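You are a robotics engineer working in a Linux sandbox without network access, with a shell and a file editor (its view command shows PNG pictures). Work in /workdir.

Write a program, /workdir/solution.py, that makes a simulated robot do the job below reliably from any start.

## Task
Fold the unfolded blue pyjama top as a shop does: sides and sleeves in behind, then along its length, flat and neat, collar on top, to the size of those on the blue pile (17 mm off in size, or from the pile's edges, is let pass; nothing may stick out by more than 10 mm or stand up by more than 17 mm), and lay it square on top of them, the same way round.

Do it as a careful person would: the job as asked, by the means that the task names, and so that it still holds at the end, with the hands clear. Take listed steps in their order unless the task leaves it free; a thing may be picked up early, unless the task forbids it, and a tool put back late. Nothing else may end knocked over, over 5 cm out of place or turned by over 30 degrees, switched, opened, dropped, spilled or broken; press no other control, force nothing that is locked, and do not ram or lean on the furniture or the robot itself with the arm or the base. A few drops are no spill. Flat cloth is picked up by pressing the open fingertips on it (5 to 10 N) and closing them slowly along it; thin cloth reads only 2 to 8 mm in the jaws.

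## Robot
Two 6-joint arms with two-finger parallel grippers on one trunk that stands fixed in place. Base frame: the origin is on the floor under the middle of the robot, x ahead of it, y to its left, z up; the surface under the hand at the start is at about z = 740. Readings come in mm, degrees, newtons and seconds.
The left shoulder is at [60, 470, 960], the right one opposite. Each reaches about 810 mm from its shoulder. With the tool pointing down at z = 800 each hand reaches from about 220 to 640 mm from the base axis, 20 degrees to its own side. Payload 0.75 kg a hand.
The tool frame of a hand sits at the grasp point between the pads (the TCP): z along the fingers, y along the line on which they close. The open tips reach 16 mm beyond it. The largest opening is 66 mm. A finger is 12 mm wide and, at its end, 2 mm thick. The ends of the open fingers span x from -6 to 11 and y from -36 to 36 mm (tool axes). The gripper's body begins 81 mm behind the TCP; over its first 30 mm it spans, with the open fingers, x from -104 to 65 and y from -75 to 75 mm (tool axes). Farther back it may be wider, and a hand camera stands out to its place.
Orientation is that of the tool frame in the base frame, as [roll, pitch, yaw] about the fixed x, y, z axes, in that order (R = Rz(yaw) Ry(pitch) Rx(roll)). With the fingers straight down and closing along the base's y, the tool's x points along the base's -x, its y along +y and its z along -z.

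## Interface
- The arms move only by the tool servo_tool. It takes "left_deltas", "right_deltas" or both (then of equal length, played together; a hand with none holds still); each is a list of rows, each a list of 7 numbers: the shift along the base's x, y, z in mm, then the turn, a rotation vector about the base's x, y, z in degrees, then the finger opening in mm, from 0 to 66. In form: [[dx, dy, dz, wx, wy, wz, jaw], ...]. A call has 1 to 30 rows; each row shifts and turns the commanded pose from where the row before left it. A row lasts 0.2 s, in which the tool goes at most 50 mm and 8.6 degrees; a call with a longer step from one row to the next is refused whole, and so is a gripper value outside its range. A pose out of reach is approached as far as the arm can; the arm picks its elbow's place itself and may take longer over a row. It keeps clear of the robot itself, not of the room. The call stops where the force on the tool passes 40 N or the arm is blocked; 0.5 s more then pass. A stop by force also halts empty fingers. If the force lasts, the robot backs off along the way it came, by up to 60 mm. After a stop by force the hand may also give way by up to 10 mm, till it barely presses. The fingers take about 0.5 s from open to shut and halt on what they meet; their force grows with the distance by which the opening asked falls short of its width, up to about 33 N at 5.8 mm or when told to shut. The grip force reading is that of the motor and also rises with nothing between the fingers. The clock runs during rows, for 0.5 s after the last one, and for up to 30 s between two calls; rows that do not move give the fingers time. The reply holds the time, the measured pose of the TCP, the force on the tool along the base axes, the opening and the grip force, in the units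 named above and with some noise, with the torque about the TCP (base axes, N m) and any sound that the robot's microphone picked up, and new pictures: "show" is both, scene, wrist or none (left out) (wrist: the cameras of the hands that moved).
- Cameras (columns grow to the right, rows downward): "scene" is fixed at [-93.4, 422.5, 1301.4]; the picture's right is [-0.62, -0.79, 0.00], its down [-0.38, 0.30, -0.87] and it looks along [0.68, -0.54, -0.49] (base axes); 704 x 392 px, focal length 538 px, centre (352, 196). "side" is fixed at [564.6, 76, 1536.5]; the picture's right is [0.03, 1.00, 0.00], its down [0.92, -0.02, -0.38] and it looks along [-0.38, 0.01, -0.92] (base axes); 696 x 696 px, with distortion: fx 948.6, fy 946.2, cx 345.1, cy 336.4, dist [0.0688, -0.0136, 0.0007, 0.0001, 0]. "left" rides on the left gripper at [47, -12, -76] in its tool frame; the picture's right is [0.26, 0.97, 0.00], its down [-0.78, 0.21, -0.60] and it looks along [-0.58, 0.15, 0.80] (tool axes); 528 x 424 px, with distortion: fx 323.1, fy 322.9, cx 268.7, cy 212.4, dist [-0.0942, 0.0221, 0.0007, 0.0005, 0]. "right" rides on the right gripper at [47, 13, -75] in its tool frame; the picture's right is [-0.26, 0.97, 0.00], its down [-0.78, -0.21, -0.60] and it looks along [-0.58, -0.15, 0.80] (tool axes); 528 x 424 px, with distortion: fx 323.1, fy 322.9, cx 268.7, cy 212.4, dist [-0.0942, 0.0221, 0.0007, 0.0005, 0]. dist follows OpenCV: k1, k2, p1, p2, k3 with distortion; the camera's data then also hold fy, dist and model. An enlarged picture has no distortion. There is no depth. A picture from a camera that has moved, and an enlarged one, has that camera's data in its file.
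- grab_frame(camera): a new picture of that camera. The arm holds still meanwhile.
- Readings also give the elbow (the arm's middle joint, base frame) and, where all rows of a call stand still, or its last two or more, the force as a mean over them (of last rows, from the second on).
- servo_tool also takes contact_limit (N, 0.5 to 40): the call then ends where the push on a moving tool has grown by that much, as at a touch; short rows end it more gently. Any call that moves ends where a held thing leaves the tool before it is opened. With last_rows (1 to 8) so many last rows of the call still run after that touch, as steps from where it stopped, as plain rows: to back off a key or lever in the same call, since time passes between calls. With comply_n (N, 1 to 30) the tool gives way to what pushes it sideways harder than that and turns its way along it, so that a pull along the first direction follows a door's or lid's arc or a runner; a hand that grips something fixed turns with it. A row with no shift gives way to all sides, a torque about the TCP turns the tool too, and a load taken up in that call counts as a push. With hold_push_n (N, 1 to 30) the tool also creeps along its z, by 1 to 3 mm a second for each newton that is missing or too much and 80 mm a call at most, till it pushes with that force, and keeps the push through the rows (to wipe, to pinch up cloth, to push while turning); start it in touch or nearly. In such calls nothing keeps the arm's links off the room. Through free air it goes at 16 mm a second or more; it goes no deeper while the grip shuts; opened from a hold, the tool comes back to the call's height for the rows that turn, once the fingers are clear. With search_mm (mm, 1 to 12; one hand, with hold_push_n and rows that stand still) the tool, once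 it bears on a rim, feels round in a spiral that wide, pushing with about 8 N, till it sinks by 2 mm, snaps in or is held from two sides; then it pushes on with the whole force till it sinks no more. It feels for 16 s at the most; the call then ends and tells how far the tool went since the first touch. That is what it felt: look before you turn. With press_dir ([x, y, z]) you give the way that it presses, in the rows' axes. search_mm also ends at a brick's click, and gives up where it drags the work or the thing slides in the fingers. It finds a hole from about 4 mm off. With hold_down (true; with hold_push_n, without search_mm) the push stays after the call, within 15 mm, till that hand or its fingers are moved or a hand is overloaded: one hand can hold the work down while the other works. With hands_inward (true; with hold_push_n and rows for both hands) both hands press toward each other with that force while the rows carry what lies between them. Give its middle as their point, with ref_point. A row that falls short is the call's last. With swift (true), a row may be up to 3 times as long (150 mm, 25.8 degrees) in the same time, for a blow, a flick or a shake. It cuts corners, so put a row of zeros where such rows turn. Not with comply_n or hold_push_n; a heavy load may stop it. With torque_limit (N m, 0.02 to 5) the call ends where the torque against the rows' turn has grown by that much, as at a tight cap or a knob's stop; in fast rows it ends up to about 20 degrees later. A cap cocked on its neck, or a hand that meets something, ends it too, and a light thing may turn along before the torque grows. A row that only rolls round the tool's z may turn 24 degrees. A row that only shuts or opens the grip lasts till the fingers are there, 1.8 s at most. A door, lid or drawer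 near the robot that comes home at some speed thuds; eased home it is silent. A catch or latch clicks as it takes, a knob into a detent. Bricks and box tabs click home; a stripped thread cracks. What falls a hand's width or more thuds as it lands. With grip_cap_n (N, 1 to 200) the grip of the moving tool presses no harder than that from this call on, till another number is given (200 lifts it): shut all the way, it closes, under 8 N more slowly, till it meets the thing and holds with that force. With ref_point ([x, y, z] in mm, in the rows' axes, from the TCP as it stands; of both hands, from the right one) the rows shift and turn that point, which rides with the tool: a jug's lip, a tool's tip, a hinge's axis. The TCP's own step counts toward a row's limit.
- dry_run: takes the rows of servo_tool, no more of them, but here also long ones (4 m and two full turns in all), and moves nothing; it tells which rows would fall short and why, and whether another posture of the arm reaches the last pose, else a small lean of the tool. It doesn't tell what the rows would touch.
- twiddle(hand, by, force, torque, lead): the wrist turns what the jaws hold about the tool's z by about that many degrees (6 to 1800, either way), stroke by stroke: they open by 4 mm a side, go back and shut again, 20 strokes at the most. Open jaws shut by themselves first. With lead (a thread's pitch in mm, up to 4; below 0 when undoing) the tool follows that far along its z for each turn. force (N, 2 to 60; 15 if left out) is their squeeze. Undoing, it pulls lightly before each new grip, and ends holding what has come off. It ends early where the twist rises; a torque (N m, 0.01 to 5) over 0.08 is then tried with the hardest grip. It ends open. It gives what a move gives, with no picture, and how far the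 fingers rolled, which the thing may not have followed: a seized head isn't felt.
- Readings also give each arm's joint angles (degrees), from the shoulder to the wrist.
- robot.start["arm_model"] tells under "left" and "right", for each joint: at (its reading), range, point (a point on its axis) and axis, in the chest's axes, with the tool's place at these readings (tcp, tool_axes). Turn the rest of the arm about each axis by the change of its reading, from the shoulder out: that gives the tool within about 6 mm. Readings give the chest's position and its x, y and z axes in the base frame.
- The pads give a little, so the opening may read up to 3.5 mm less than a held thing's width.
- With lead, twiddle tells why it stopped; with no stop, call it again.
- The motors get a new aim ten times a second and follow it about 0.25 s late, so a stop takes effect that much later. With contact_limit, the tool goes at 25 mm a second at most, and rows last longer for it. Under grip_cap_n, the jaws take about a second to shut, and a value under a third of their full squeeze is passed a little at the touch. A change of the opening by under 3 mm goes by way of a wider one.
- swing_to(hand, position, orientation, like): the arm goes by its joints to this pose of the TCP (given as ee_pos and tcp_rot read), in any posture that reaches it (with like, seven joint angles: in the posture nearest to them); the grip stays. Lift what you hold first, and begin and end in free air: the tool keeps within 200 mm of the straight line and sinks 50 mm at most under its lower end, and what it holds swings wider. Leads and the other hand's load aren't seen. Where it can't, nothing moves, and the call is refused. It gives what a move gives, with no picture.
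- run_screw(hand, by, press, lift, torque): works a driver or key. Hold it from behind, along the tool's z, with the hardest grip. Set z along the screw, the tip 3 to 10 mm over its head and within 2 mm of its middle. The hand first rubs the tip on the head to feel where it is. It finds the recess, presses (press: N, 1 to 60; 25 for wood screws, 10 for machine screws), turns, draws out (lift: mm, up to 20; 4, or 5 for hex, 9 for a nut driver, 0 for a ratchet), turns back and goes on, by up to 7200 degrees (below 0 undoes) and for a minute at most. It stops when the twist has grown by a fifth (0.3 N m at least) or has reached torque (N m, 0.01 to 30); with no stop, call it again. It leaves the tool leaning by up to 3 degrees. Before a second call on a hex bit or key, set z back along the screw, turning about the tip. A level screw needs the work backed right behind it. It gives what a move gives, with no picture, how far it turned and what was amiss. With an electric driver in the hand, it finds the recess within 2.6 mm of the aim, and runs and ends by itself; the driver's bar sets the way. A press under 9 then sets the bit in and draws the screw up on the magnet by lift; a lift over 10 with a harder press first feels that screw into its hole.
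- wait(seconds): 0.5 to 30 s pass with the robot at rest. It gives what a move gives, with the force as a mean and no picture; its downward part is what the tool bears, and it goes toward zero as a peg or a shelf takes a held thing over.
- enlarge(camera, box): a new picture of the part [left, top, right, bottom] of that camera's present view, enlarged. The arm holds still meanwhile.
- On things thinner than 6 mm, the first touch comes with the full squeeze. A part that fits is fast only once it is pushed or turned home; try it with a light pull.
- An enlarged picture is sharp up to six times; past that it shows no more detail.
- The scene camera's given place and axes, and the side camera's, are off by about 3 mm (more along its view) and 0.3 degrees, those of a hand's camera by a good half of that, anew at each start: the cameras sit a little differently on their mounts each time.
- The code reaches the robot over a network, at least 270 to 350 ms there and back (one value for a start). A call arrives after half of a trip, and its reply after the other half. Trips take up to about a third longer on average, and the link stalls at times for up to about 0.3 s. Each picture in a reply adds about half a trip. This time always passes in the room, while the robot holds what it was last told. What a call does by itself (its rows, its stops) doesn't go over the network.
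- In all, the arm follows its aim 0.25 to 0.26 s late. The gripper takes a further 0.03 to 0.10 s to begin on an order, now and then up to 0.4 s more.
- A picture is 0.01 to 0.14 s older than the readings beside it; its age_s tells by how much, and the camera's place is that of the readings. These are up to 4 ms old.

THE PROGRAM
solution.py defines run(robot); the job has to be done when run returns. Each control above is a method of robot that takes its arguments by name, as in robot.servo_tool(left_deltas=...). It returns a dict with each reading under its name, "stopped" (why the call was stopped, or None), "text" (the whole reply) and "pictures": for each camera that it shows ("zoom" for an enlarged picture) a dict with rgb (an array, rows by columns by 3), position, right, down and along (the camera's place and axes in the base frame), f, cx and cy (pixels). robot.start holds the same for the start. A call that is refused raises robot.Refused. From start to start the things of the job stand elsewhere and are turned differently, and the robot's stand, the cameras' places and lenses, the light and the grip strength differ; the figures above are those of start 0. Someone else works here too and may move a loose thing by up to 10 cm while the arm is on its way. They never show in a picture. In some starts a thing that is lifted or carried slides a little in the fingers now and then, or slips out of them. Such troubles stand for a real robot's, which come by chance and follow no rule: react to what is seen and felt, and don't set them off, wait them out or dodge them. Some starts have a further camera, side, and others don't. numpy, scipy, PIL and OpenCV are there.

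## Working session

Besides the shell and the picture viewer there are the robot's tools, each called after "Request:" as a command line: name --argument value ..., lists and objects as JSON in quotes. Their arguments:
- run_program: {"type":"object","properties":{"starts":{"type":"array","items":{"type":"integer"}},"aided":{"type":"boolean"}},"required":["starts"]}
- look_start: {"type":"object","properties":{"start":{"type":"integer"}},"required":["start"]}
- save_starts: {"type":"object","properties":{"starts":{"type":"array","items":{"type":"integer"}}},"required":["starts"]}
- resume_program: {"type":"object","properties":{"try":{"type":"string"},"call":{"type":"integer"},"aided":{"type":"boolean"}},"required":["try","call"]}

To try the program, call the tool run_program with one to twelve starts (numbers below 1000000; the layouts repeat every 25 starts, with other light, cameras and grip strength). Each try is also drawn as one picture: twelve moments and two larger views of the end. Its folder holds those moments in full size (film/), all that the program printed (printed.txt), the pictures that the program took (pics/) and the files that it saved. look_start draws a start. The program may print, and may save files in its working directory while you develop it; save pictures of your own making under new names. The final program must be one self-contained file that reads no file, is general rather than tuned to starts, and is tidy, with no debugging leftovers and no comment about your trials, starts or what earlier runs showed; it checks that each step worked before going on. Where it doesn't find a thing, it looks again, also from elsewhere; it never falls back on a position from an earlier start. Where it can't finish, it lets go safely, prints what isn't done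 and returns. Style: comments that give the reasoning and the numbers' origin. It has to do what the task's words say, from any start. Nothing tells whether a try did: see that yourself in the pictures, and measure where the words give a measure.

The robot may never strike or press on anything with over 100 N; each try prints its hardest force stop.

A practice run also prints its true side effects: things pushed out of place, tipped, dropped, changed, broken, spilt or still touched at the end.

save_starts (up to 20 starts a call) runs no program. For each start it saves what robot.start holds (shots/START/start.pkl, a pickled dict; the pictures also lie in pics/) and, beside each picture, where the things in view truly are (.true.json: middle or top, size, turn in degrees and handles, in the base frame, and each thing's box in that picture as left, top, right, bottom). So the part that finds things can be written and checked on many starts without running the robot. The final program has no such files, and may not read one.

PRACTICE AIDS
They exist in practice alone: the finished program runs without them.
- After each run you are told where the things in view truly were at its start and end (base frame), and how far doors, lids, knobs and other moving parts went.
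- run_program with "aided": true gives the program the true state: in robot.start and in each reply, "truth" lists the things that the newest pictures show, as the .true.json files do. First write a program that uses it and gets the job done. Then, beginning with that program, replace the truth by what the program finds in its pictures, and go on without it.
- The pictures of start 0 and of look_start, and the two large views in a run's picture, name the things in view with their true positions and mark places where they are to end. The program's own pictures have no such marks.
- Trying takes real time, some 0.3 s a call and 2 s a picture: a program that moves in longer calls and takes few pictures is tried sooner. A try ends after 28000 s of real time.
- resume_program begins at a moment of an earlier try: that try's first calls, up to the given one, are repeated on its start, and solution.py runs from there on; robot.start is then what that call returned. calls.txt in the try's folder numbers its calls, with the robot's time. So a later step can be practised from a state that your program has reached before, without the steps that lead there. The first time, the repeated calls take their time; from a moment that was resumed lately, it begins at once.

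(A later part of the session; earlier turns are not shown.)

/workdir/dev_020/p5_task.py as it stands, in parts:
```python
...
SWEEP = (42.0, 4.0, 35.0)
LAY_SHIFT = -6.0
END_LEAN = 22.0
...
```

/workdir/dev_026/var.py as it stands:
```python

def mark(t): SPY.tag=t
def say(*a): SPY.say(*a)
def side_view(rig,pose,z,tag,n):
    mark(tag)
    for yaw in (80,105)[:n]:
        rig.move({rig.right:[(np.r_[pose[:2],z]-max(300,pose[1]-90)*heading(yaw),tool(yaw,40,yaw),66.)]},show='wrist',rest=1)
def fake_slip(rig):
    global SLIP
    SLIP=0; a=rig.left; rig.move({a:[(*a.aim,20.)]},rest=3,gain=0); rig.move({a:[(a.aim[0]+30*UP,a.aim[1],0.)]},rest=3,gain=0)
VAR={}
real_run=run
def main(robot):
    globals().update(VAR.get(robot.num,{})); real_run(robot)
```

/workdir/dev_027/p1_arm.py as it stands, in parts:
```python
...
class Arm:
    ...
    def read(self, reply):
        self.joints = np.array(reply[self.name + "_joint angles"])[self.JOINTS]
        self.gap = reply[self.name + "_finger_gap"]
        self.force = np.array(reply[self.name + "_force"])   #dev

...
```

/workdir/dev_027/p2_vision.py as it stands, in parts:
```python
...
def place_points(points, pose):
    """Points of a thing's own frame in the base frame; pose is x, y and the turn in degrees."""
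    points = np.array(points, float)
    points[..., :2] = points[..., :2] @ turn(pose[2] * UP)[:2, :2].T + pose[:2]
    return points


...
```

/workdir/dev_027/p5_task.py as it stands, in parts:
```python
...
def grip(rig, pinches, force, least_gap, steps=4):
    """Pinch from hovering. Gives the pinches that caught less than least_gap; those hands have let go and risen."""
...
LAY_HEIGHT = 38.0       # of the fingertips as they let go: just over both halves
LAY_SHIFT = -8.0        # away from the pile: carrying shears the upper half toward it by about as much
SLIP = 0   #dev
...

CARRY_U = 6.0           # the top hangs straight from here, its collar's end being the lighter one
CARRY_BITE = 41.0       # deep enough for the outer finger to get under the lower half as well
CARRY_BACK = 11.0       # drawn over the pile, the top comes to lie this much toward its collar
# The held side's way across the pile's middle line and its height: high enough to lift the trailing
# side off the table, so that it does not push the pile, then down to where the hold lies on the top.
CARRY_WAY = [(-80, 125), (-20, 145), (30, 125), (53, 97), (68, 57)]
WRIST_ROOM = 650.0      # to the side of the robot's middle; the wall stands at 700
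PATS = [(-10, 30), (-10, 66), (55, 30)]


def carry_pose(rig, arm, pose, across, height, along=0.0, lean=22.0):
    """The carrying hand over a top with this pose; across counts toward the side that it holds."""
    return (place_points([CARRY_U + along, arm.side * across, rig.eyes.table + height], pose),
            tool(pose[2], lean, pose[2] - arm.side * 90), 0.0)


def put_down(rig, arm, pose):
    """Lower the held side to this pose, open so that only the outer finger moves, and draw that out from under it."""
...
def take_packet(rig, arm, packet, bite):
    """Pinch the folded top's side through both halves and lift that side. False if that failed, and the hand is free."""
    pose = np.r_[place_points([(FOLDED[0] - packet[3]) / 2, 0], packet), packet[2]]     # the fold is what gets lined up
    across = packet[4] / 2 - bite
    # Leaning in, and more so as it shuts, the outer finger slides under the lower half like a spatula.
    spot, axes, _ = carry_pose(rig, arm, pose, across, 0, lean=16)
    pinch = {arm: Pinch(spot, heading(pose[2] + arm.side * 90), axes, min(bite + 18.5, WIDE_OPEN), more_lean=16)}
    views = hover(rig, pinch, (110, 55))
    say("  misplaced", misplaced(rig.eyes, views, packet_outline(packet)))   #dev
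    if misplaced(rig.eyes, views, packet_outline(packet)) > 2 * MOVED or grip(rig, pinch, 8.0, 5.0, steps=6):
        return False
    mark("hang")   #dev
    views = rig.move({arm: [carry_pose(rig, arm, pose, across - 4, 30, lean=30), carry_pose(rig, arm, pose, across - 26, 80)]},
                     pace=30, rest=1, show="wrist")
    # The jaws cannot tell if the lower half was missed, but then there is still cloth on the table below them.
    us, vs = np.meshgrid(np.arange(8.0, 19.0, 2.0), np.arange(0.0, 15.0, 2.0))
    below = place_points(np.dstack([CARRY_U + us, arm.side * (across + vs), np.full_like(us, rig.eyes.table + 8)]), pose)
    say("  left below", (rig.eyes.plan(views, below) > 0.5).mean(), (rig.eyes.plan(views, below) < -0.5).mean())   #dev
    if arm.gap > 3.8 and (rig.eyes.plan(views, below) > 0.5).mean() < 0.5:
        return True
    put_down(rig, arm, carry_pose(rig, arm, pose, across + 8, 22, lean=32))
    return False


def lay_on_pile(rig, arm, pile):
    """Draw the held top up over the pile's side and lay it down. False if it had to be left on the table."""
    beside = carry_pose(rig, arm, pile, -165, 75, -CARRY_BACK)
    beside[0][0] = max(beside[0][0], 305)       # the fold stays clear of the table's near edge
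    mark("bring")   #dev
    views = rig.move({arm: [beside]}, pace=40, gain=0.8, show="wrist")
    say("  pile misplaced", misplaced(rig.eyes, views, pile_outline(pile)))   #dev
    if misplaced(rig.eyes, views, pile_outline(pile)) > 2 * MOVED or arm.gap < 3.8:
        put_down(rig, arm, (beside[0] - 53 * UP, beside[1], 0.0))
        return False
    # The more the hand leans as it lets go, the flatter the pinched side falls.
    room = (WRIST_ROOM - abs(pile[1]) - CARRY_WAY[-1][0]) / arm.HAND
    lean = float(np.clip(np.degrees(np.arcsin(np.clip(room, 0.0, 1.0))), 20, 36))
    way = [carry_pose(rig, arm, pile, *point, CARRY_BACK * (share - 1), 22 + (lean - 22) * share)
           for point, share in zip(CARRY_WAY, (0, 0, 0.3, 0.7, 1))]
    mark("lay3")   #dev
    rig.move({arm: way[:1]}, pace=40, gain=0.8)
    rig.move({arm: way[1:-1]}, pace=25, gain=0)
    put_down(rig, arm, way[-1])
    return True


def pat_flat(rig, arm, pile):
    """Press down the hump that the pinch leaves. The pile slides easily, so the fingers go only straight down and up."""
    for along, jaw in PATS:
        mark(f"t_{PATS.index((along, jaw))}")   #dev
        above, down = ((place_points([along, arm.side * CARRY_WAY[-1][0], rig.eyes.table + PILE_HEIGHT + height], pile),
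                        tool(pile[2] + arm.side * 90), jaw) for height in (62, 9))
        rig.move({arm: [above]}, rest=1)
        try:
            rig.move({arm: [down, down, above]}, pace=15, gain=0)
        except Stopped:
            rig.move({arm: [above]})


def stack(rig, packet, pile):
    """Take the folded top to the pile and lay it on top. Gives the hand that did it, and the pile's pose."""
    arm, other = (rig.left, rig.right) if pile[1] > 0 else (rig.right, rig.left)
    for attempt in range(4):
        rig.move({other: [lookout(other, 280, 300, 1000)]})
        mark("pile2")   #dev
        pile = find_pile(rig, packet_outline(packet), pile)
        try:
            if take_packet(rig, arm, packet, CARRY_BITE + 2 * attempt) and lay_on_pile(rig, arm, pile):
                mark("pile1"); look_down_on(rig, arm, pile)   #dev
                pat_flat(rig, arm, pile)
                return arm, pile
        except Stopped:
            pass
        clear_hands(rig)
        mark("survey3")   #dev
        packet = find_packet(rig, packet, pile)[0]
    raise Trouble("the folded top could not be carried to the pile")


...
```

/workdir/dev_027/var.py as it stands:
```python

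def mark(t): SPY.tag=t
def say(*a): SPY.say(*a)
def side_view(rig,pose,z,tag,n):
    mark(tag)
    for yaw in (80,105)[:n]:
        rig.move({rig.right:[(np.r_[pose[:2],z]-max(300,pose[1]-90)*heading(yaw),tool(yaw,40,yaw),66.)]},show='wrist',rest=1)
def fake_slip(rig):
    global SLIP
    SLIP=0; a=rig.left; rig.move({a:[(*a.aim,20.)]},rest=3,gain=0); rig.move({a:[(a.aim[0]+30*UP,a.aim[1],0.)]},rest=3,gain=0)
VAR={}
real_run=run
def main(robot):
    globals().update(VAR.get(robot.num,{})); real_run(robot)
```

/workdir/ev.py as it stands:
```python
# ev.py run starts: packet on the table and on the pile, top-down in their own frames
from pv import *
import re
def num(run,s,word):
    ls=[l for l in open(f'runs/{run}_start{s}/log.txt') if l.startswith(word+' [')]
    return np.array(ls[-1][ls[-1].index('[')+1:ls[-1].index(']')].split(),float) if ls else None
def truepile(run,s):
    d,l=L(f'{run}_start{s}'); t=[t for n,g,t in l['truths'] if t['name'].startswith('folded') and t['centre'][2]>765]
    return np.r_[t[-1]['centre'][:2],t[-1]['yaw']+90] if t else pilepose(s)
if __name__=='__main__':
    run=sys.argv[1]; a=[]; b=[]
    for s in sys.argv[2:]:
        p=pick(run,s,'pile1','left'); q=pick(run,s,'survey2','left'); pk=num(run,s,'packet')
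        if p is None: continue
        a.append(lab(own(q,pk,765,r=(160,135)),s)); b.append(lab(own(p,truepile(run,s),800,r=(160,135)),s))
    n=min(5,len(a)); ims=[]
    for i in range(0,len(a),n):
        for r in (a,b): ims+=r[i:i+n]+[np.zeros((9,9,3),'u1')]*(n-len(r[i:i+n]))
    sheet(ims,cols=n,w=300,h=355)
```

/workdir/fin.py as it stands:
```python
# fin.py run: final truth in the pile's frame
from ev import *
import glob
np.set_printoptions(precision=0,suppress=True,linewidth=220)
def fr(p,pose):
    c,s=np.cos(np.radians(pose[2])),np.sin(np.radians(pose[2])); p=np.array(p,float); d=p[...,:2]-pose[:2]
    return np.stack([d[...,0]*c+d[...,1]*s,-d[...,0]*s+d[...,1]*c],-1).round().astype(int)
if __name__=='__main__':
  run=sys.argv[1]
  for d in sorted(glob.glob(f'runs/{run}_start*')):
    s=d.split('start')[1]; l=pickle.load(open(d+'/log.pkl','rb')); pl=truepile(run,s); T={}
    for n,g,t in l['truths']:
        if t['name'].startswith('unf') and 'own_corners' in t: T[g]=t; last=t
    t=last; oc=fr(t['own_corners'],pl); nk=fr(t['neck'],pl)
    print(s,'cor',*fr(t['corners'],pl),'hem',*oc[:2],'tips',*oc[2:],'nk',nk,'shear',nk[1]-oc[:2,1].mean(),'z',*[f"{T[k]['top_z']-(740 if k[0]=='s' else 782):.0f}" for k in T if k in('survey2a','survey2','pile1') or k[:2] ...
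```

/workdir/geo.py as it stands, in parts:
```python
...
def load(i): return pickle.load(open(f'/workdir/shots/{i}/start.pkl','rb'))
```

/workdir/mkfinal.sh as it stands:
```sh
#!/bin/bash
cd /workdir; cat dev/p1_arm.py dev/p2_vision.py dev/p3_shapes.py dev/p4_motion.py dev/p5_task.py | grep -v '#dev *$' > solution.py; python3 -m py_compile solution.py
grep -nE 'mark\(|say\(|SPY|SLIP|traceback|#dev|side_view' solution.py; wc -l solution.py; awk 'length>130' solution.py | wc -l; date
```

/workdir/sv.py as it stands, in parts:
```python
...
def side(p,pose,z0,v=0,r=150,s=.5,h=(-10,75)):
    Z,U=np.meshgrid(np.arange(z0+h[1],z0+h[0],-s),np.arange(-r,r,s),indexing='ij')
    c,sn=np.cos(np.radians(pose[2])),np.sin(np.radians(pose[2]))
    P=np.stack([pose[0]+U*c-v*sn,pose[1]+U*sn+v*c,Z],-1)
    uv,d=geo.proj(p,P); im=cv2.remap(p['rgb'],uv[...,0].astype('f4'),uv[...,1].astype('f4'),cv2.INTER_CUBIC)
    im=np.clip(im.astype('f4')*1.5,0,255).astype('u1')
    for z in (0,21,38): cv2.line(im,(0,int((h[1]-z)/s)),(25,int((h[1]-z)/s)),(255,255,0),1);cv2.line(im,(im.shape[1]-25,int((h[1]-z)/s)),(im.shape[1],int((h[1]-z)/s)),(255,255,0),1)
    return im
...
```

View /workdir/pics/a.png

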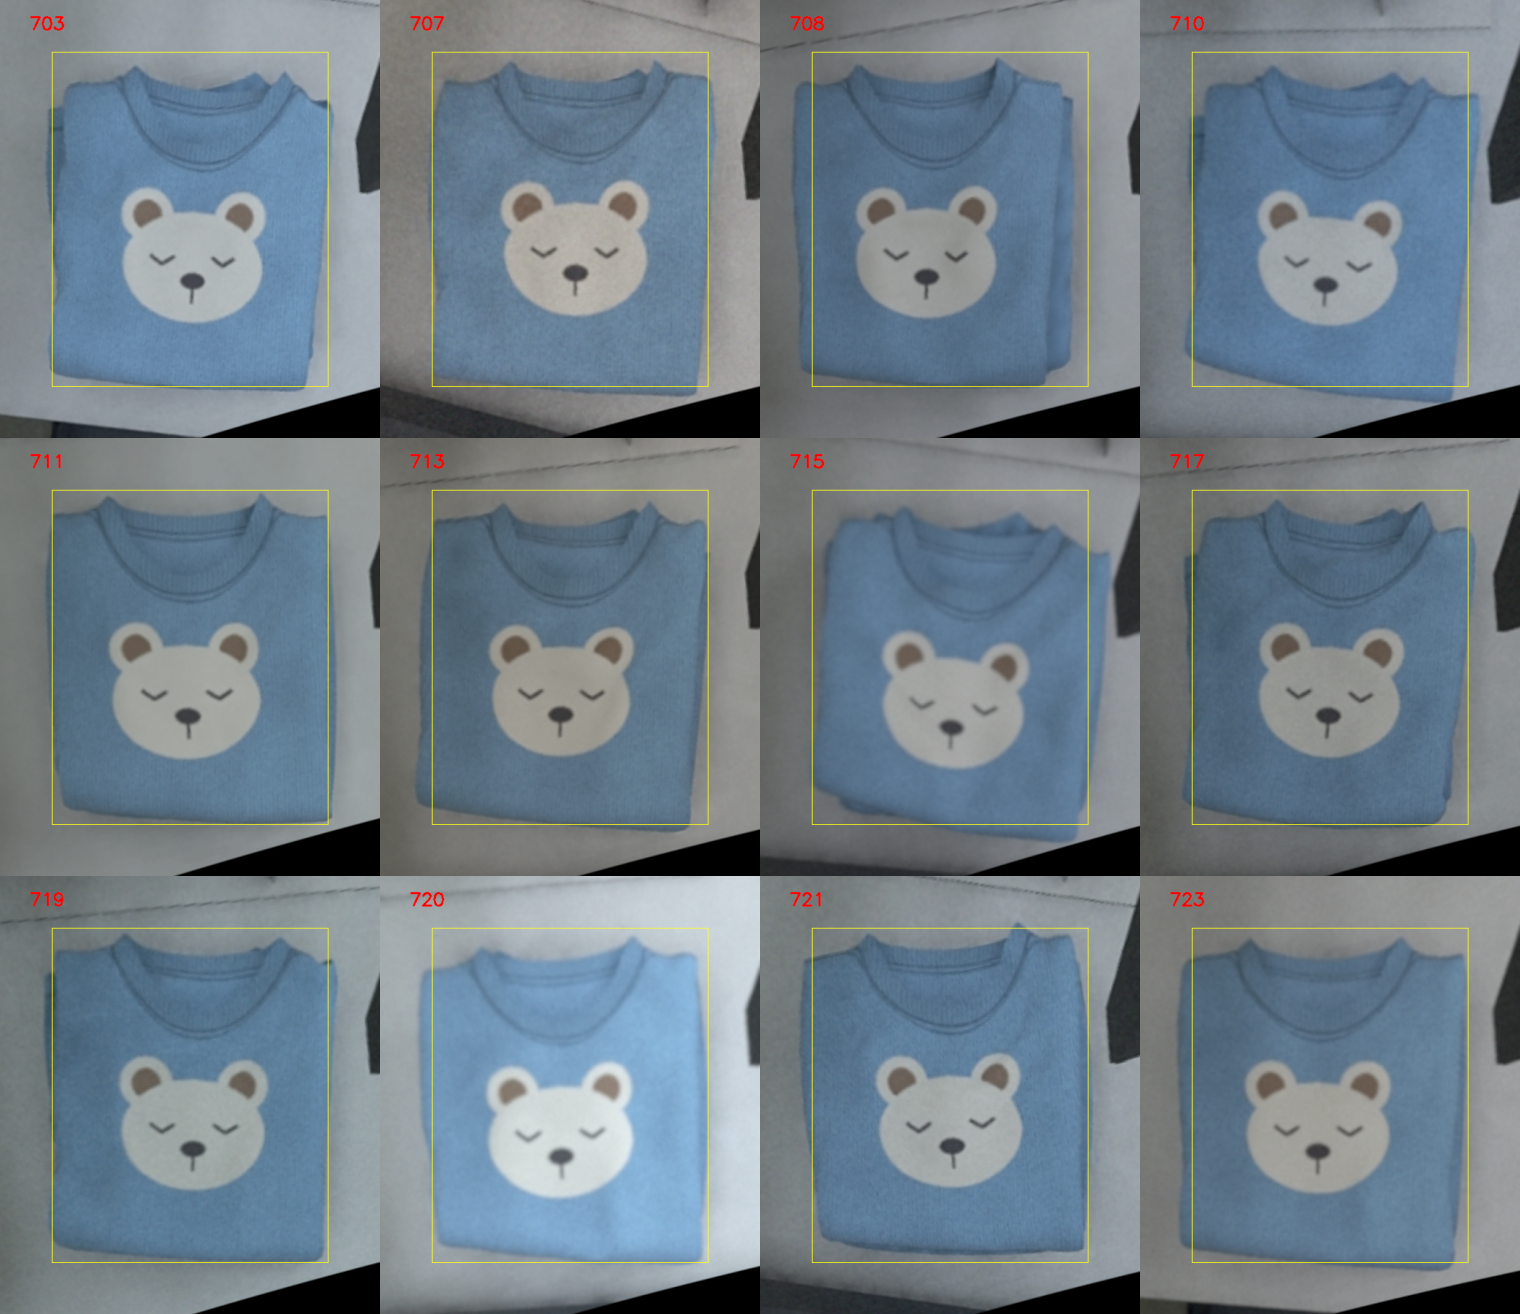

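```bash
cd /workdir && cat > t_rot.py <<'E'
from fin import *
import re
np.set_printoptions(precision=1)
rows=[]
for run in sys.argv[1:]:
  for d in sorted(glob.glob(f'runs/{run}_start*')):
    s=d.split('start')[1]; l=pickle.load(open(d+'/log.pkl','rb')); pl=truepile(run,s); T={}
    for n,g,t in l['truths']:
        if t['name'].startswith('unf') and 'own_corners' in t: T[g]=t
    pk=num(run,s,'packet'); pd=num(run,s,'placed')
    if pd is None: continue
    def ang(t): h=np.array(t['own_corners'])[:2,:2]; v=h[0]-h[1]; return np.degrees(np.arctan2(v[1],v[0]))-90
    def cang(t):
        c=np.array(t['corners'])[:,:2]; a=[np.degrees(np.arctan2(*(c[(i+1)%4]-c[i])[::-1])) for i in range(4)]; return a
    def rel(a,b): return (np.array(a)-b+45)%90-45
    t0=T['survey2']; t1=T['pile3']
    gap=float(re.findall(r'gap=([\d.]+)',[x for x in open(d+'/log.txt') if ' bring ' in x][-1])[0])
    oc=fr(t0['own_corners'],pk); nk=fr(t0['neck'],pk); c0=fr(t0['corners'],pk)
    print(s,f'pile {pl[2]:5.1f} pk {pk[2]:5.1f} {pk[3]:.0f}x{pk[4]:.0f} gap {gap:4.1f} | hem0 {ang(t0)-pk[2]:5.1f} bring {ang(T["bring"])-pl[2]:6.1f} end {ang(t1)-pl[2]:5.1f} | sides0 {rel(cang(t0),pk[2]).mean():5.1f} end {rel(cang(t1),pl[2]).mean():5.1f} | placed',pd[:3], 'mid',fr(t0['centre'],pk))
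    rows.append([pd[2],pd[1],pd[0],pl[2],pk[2],pk[3],pk[4],gap,ang(t0)-pk[2],ang(T["bring"])-pl[2],ang(t1)-pl[2],rel(cang(t0),pk[2]).mean(),rel(cang(t1),pl[2]).mean(),pl[0],pl[1]])
R=np.array(rows); np.set_printoptions(precision=2); print('rot v u pileyaw pkyaw L W gap hem0 bring hemend s0 send px py'); print(R.mean(0)); print(R.std(0)); print(np.corrcoef(R.T)[:3])
E
python3 t_rot.py 023 024 026
```

```text
600 pile   6.0 pk  -0.5 226x196 gap  6.1 | hem0   0.1 bring   16.0 end   4.9 | sides0   0.3 end   6.2 | placed [ 0.6 -9.1  4.3] mid [-15  -8]
601 pile  23.0 pk  -0.1 218x191 gap  5.1 | hem0  -3.4 bring    4.5 end   0.7 | sides0   2.0 end  -4.4 | placed [-2.2 -8.7 -3.5] mid [-4  9]
602 pile -25.0 pk   2.6 216x179 gap  7.3 | hem0   0.8 bring   23.6 end   4.9 | sides0   1.0 end   3.5 | placed [0.6 4.8 0.9] mid [-14  -2]
604 pile  15.0 pk   1.4 227x187 gap  6.6 | hem0  -1.0 bring    9.7 end   5.6 | sides0   1.8 end   0.4 | placed [-6.7 -2.5  1.2] mid [-5 -3]
606 pile  -6.0 pk   3.6 224x196 gap 10.3 | hem0   4.4 bring   22.3 end   3.0 | sides0   1.2 end  -4.3 | placed [-3.1 -6.3 -6.8] mid [-4  2]
607 pile  15.0 pk   2.7 218x187 gap  6.6 | hem0  -0.5 bring    8.7 end   0.9 | sides0  -0.9 end   0.1 | placed [-1.4 -0.3  1.1] mid [-10   2]
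609 pile  19.0 pk   6.4 230x195 gap  7.4 | hem0  -0.9 bring   12.5 end   0.0 | sides0   1.0 end   0.8 | placed [-1.4 -6.2 -1.4] mid [-15  -7]
611 pile  -6.0 pk   3.2 220x191 gap  7.8 | hem0  -1.7 bring   14.1 end  -0.4 | sides0  -1.4 end  -5.8 | placed [ 1.3 -9.3 -1.4] mid [-12   4]
612 pile -15.0 pk   2.3 221x183 gap  9.2 | hem0  -3.0 bring   22.4 end  -3.1 | sides0  -0.1 end  -2.0 | placed [-4.7  0.5 -2.5] mid [ -6 -10]
613 pile  -5.0 pk   0.4 230x185 gap  6.8 | hem0  -0.4 bring   17.4 end  -2.4 | sides0   1.8 end  -2.6 | placed [-4.5  2.9 -3.2] mid [-11  -3]
615 pile   7.0 pk   4.1 220x190 gap  6.3 | hem0  -3.7 bring    8.5 end  -2.0 | sides0  -0.3 end   0.0 | placed [ 0.2 -7.9 -0.8] mid [-7  0]
625 pile   6.0 pk  -1.2 223x192 gap  7.6 | hem0  -1.8 bring   10.1 end  -4.4 | sides0  -0.2 end  -6.0 | placed [-6.4 -0.7 -5. ] mid [-14  -3]
626 pile  23.0 pk   1.0 222x188 gap  8.8 | hem0  -3.2 bring    3.4 end  -1.9 | sides0  -1.0 end  -4.2 | placed [-7.1  3.9 -2.8] mid [-9 -1]
627 pile -25.0 pk  -0.4 222x177 gap  9.0 | hem0  -1.1 bring   18.6 end   1.7 | sides0   1.2 end   0.9 | placed [2.7 6.2 0.1] mid [-14  -1]
629 pile  13.0 pk  -1.6 222x186 gap  7.3 | hem0   1.6 bring   13.2 end   4.7 | sides0   0.2 end   0.8 | placed [-3.9 -0.3  1.5] mid [-4  3]
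631 pile  -6.0 pk  -0.6 229x183 gap  8.1 | hem0   0.2 bring   14.6 end   2.3 | sides0   2.3 end  -0.7 | placed [ 1.8  6.3 -1.4] mid [-8  6]
632 pile  15.0 pk   0.9 225x191 gap  6.8 | hem0  -4.7 bring    3.9 end  -1.7 | sides0   1.6 end   3.1 | placed [-2.  -1.7  0.1] mid [-14   2]
634 pile  19.0 pk   1.8 229x190 gap  5.2 | hem0   0.4 bring   13.7 end   4.5 | sides0   1.9 end  -1.0 | placed [-7.1 -7.7 -2.3] mid [-13  -8]
636 pile  -6.0 pk   0.4 222x192 gap  8.3 | hem0  -0.8 bring   13.4 end  -0.9 | sides0   1.5 end  -2.6 | placed [-2.5 -1.8 -2.5] mid [-17   0]
637 pile -15.0 pk   1.5 227x175 gap  7.7 | hem0  -0.7 bring   15.5 end   1.3 | sides0   0.1 end   2.0 | placed [-5.2  7.3  1.7] mid [-8 -6]
638 pile  -5.0 pk   0.4 217x173 gap  8.6 | hem0  -1.6 bring   18.7 end   4.6 | sides0   0.2 end   4.6 | placed [-2.8  4.6  2.8] mid [-5  0]
640 pile   7.0 pk   0.8 221x188 gap  9.2 | hem0  -2.2 bring    5.8 end  -4.3 | sides0  -0.7 end  -3.7 | placed [-5.6  0.6 -5.1] mid [-11   0]
642 pile  -4.0 pk  -1.5 231x181 gap  7.4 | hem0  -1.1 bring   18.0 end   6.2 | sides0  -1.0 end   3.4 | placed [3.1 3.  3.8] mid [-11  -8]
675 pile   6.0 pk  -2.2 225x191 gap  8.7 | hem0  -1.5 bring    6.3 end  -1.6 | sides0   1.2 end   0.1 | placed [-0.6  2.3 -2.1] mid [-11  -4]
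676 pile  23.0 pk   2.1 220x190 gap  7.9 | hem0  -1.0 bring    7.0 end   0.2 | sides0   0.3 end  -2.1 | placed [-0.8 -1.4 -1.3] mid [-6 -8]
677 pile -25.0 pk  -1.5 226x184 gap  8.4 | hem0   2.6 bring   24.0 end   5.0 | sides0   1.6 end   1.5 | placed [2.7 4.3 2.2] mid [-15  -2]
679 pile  13.0 pk   1.3 231x179 gap  8.3 | hem0  -0.1 bring    8.1 end  -0.5 | sides0   0.7 end  -2.7 | placed [-3.4  6.9 -1.5] mid [-7 -1]
680 pile  20.0 pk  -2.0 226x192 gap  6.6 | hem0   0.9 bring    0.3 end  -1.2 | sides0   3.6 end  -5.4 | placed [-8.1 -7.1 -4.2] mid [-16   5]
681 pile  -6.0 pk  -2.7 230x187 gap  6.2 | hem0   0.1 bring   13.3 end   0.4 | sides0   0.7 end   0.9 | placed [ 0.4 -3.2  2.3] mid [-10   3]
684 pile  19.0 pk  -1.7 225x176 gap 11.1 | hem0   1.3 bring    7.8 end   3.6 | sides0   0.6 end   0.9 | placed [-3.2 10.4  0.4] mid [-10  -4]
687 pile -15.0 pk  -1.4 226x184 gap  6.7 | hem0   1.4 bring   19.4 end   5.3 | sides0   0.6 end   1.4 | placed [ 3.1 -1.8  2.6] mid [-7 -6]
689 pile   4.0 pk   0.3 227x190 gap  6.8 | hem0  -3.2 bring    8.6 end   0.1 | sides0   1.3 end   1.1 | placed [ 1.5 -3.4  2.2] mid [-7  0]
691 pile -19.0 pk  -3.6 225x194 gap  8.9 | hem0  -0.9 bring   20.8 end  -1.3 | sides0  -0.3 end  -0.6 | placed [-1.9 -2.4 -0.2] mid [-8  1]
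693 pile   2.0 pk   0.7 225x185 gap 10.0 | hem0  -0.3 bring    6.3 end   0.2 | sides0   0.4 end  -0.7 | placed [-5.5  5.4 -2.4] mid [-10  -1]
697 pile   6.0 pk  -1.3 226x185 gap  9.7 | hem0   0.2 bring    6.1 end  -1.4 | sides0  -0.9 end  -3.3 | placed [-2.8  5.6 -5. ] mid [-14   1]
rot v u pileyaw pkyaw L W gap hem0 bring hemend s0 send px py
[ -0.81  -0.19  -2.14   2.23   0.45 224.39 186.65   7.79  -0.71  12.47   0.94   0.64  -0.58 338.29 411.49]
[ 2.71  5.31  3.17 14.47  2.11  4.05  6.    1.38  1.83  6.31  2.98  1.09  2.95 12.1  29.52]
[[ 1.    0.11  0.55 -0.27 -0.2   0.1  -0.36 -0.31  0.01  0.34  0.64 -0.11  0.86 -0.08  0.07]
 [ 0.11  1.    0.   -0.29 -0.27  0.09 -0.8   0.6   0.14  0.1   0.07 -0.13  0.2  -0.13 -0.07]
 [ 0.55  0.    1.   -0.48 -0.09 -0.01 -0.08 -0.09  0.07  0.42  0.35 -0.1   0.47  0.2  -0.05]]
```

```bash
cd /workdir && for r in 012 013 014 015 016 017 018 019 020 021 022 023 024; do d=$(ls -d runs/${r}_start* | head -1); echo "== $r: $(ls -d runs/${r}_start* | wc -l) $(grep -hE '^CARRY_(U|BACK|WAY) ' $d/solution.py | cut -d'#' -f1 | tr -s ' ' | tr '\n' ';' | cut -c1-150)"; grep -hE '^VAR|^for .*VAR' $d/solution.py | cut -c1-260; grep -h "^placed" runs/${r}_start*/log.txt | sed 's/\].*//; s/placed \[//' | awk '{printf "%s ",$3}'; echo; done
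```

```text
== 012: 1 

== 013: 1 

== 014: 4 

== 015: 12 
VAR={207:dict(),
3.6 6.6 
== 016: 1 

== 017: 10 
VAR={307:dict(T10,fold=True),
1.2 -0. -2.3 -3.5 -6.8 -3.7 -2.7 4.8 -6.1 
== 018: 10 CARRY_U = 12.0;CARRY_WAY = [(-80, 130), (-20, 160), (25, 135), (55, 95), (72, 64)];
VAR={400:dict(),
5.6 0.6 2.7 -2.1 4.6 6.6 0.5 4.3 -1.4 3.7 
== 019: 12 CARRY_U = 12.0;CARRY_WAY = [(-80, 115), (-20, 135), (30, 120), (53, 95), (68, 64)];CARRY_BACK = 15.0;
VAR={500:dict(),
2.1 -1.3 0.8 -1.5 1. -5.4 -5.1 -0.2 -0.4 -1.7 0.3 5.9 
== 020: 12 CARRY_U = 6.0;CARRY_WAY = [(-80, 125), (-20, 145), (30, 125), (53, 97)];CARRY_BACK = 11.0;
VAR={525:dict(TREAT='pso'),
-1.1 1.4 -3.1 2.9 -5.5 -1.2 4. 2.9 -2.7 2.2 -2.6 -0. 
== 021: 12 CARRY_U = 6.0;CARRY_BACK = 11.0;CARRY_WAY = [(-80, 125), (-20, 145), (30, 125), (53, 97)];
VAR={550:dict(),551:dict(U20,STROKE=30),552:dict(U32),553:dict(STROKE=26,FOLD_DU=-29),
7.4 -3.4 -1.6 6.2 3.9 
== 022: 12 CARRY_U = 6.0;CARRY_BACK = 11.0;CARRY_WAY = [(-80, 125), (-20, 145), (30, 125), (53, 97)];
VAR={576:A,579:dict(A,**B),582:A,585:dict(A,**B),577:B,580:B,583:B,599:B}
-1.6 -0.3 -3. -3. -0.2 -1.9 3.2 -1.4 -1. -0.8 -0.5 -4. 
== 023: 12 CARRY_U = 6.0 ;CARRY_BACK = 11.0 ;CARRY_WAY = [(-80, 125), (-20, 145), (30, 125), (53, 97), (68, 57)];
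VAR={600:PEEL,604:PEEL,609:PEEL,613:PEEL,601:LAT,606:LAT,611:LAT,615:LAT,602:TILT,607:TILT,612:TILT,617:dict(TILT,SLIP=1)}
4.3 -3.5 0.9 1.2 -6.8 1.1 -1.4 -1.4 -2.5 -3.2 -0.8 
== 024: 12 CARRY_U = 6.0 ;CARRY_BACK = 11.0 ;CARRY_WAY = [(-80, 125), (-20, 145), (30, 125), (53, 97), (68, 57)];
VAR={s:v for v,ss in ((A,(625,629,634)),(B,(638,626,631)),(C,(636,640,627)),(D,(632,637,642))) for s in ss}
-5. -2.8 0.1 1.5 -1.4 0.1 -2.3 -2.5 1.7 2.8 -5.1 3.8 
```

```bash
cd /workdir && cat >> t_rot.py <<'E'
def reg(y,cols,names):
    A=np.c_[np.ones(len(R)),cols]; b=np.linalg.lstsq(A,y,rcond=None)[0]; print(names,b,'resid sd',round((y-A@b).std(),2))
reg(R[:,1],np.c_[R[:,6]-189],'v~W'); reg(R[:,1],np.c_[R[:,6]-189,R[:,7]-8],'v~W,gap'); reg(R[:,1],np.c_[R[:,6]-189,R[:,7]-8,R[:,3]],'v~W,gap,yaw')
reg(R[:,2],np.c_[R[:,3],R[:,5]-225],'u~yaw,L'); reg(R[:,0],np.c_[R[:,3],R[:,7]-8,R[:,6]-189],'rot~yaw,gap,W')
E
python3 t_rot.py 023 024 026 | tail -5
```

```text
v~W [-1.85 -0.71] resid sd 3.2
v~W,gap [-1.29 -0.61  1.57] resid sd 2.43
v~W,gap,yaw [-1.36 -0.62  1.6   0.02] resid sd 2.41
u~yaw,L [-1.9  -0.11  0.01] resid sd 2.78
rot~yaw,gap,W [-1.34 -0.04 -0.94 -0.19] resid sd 2.17
```

```bash
cd /workdir && python3 - <<'E'
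p='dev/p5_task.py'; s=open(p).read()
def rep(a,b):
    global s
    assert s.count(a)==1,(s.count(a),a); s=s.replace(a,b)
rep('''CARRY_U = 6.0           # the top hangs straight from here, its collar's end being the lighter one
CARRY_BITE = 41.0       # deep enough for the outer finger to get under the lower half as well
CARRY_BACK = 11.0       # drawn over the pile, the top comes to lie this much toward its collar
# The held side's way across the pile's middle line and its height: high enough to lift the trailing
# side off the table, so that it does not push the pile, then down to where the hold lies on the top.
CARRY_WAY = [(-80, 125), (-20, 145), (30, 125), (53, 97), (68, 57)]
WRIST_ROOM = 650.0      # to the side of the robot's middle; the wall stands at 700
PATS = [(-10, 30), (-10, 66), (55, 30)]
''','''CARRY_U = -10.0         # the top hangs straight from here, its collar's end being the lighter one
CARRY_BITE = 41.0       # deep enough for the outer finger to get under the lower half as well
CARRY_BACK = 0.0        # drawn over the pile, the top comes to lie this much toward its collar
# The hand's way, from where the held spot is to lie on the pile, and its height: high enough to lift the
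# trailing side off the table, so that it does not push the pile, then down till the top lies stretched.
CARRY_WAY = [(-133, 125), (-73, 145), (-23, 125), (1, 97), (16, 57)]
WRIST_ROOM = 650.0      # to the side of the robot's middle; the wall stands at 700
PATS = [(-16, 30), (-16, 66), (49, 30)]
''')
rep('''    """Pinch the folded top's side through both halves and lift that side. False if that failed, and the hand is free."""
''','''    """Pinch the folded top's side through both halves and lift that side.

    Gives how far from the top's middle line the hand holds it, or None if that failed and the hand is free.
    """
''')
rep('''grip(rig, pinch, 8.0, 5.0, steps=6):
        return False
''','''grip(rig, pinch, 8.0, 5.0, steps=6):
        return None
''')
rep('''        return True
    put_down(rig, arm, carry_pose(rig, arm, pose, across + 8, 22, lean=32))
    return False
''','''        return across - 1.5 * (arm.gap - 8.0)       # the layers are 8 mm thick; any more is cloth that was gathered
    put_down(rig, arm, carry_pose(rig, arm, pose, across + 8, 22, lean=32))
    return None
''')
rep("def lay_on_pile(rig, arm, pile):","def lay_on_pile(rig, arm, pile, held):")
rep("room = (WRIST_ROOM - abs(pile[1]) - CARRY_WAY[-1][0]) / arm.HAND","room = (WRIST_ROOM - abs(pile[1]) - held - CARRY_WAY[-1][0]) / arm.HAND")
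rep('''    way = [carry_pose(rig, arm, pile, *point, CARRY_BACK * (share - 1), 22 + (lean - 22) * share)
           for point, share in zip(CARRY_WAY, (0, 0, 0.3, 0.7, 1))]''','''    way = [carry_pose(rig, arm, pile, held + across, height, CARRY_BACK * (share - 1), 22 + (lean - 22) * share)
           for (across, height), share in zip(CARRY_WAY, (0, 0, 0.3, 0.7, 1))]''')
rep("place_points([along, arm.side * CARRY_WAY[-1][0], rig.eyes.table","place_points([CARRY_U + along, arm.side * 68, rig.eyes.table")
rep('''            if take_packet(rig, arm, packet, CARRY_BITE + 2 * attempt) and lay_on_pile(rig, arm, pile):
''','''            held = take_packet(rig, arm, packet, CARRY_BITE + 2 * attempt)
            if held and lay_on_pile(rig, arm, pile, held):
''')
rep("LAY_SHIFT = -8.0 ","LAY_SHIFT = -6.0 ")
open(p,'w').write(s)
p='dev/var.py'; s=open(p).read()
rep('''def main(robot):
''','''NOSIDE=1
def main(robot):
    if NOSIDE: robot.start=dict(robot.start,pictures={k:v for k,v in robot.start['pictures'].items() if k!='side'})
''')
open(p,'w').write(s)
E
./mk.sh p5_task var && python3 fake.py 3 2>&1 | tail -5;  python3 fake.py 16 2>&1 | tail -5
```

```text
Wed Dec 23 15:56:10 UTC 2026
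Not done: laying the top square on the pile (the top does not lie neatly on the pile).
3 [641.0, 420.0] 
   slide (31, 'l', (632, 108, 802), (-22, 75, -81))
Not done: laying the top square on the pile (the top does not lie neatly on the pile).
16 [592.0, 520.0]
```

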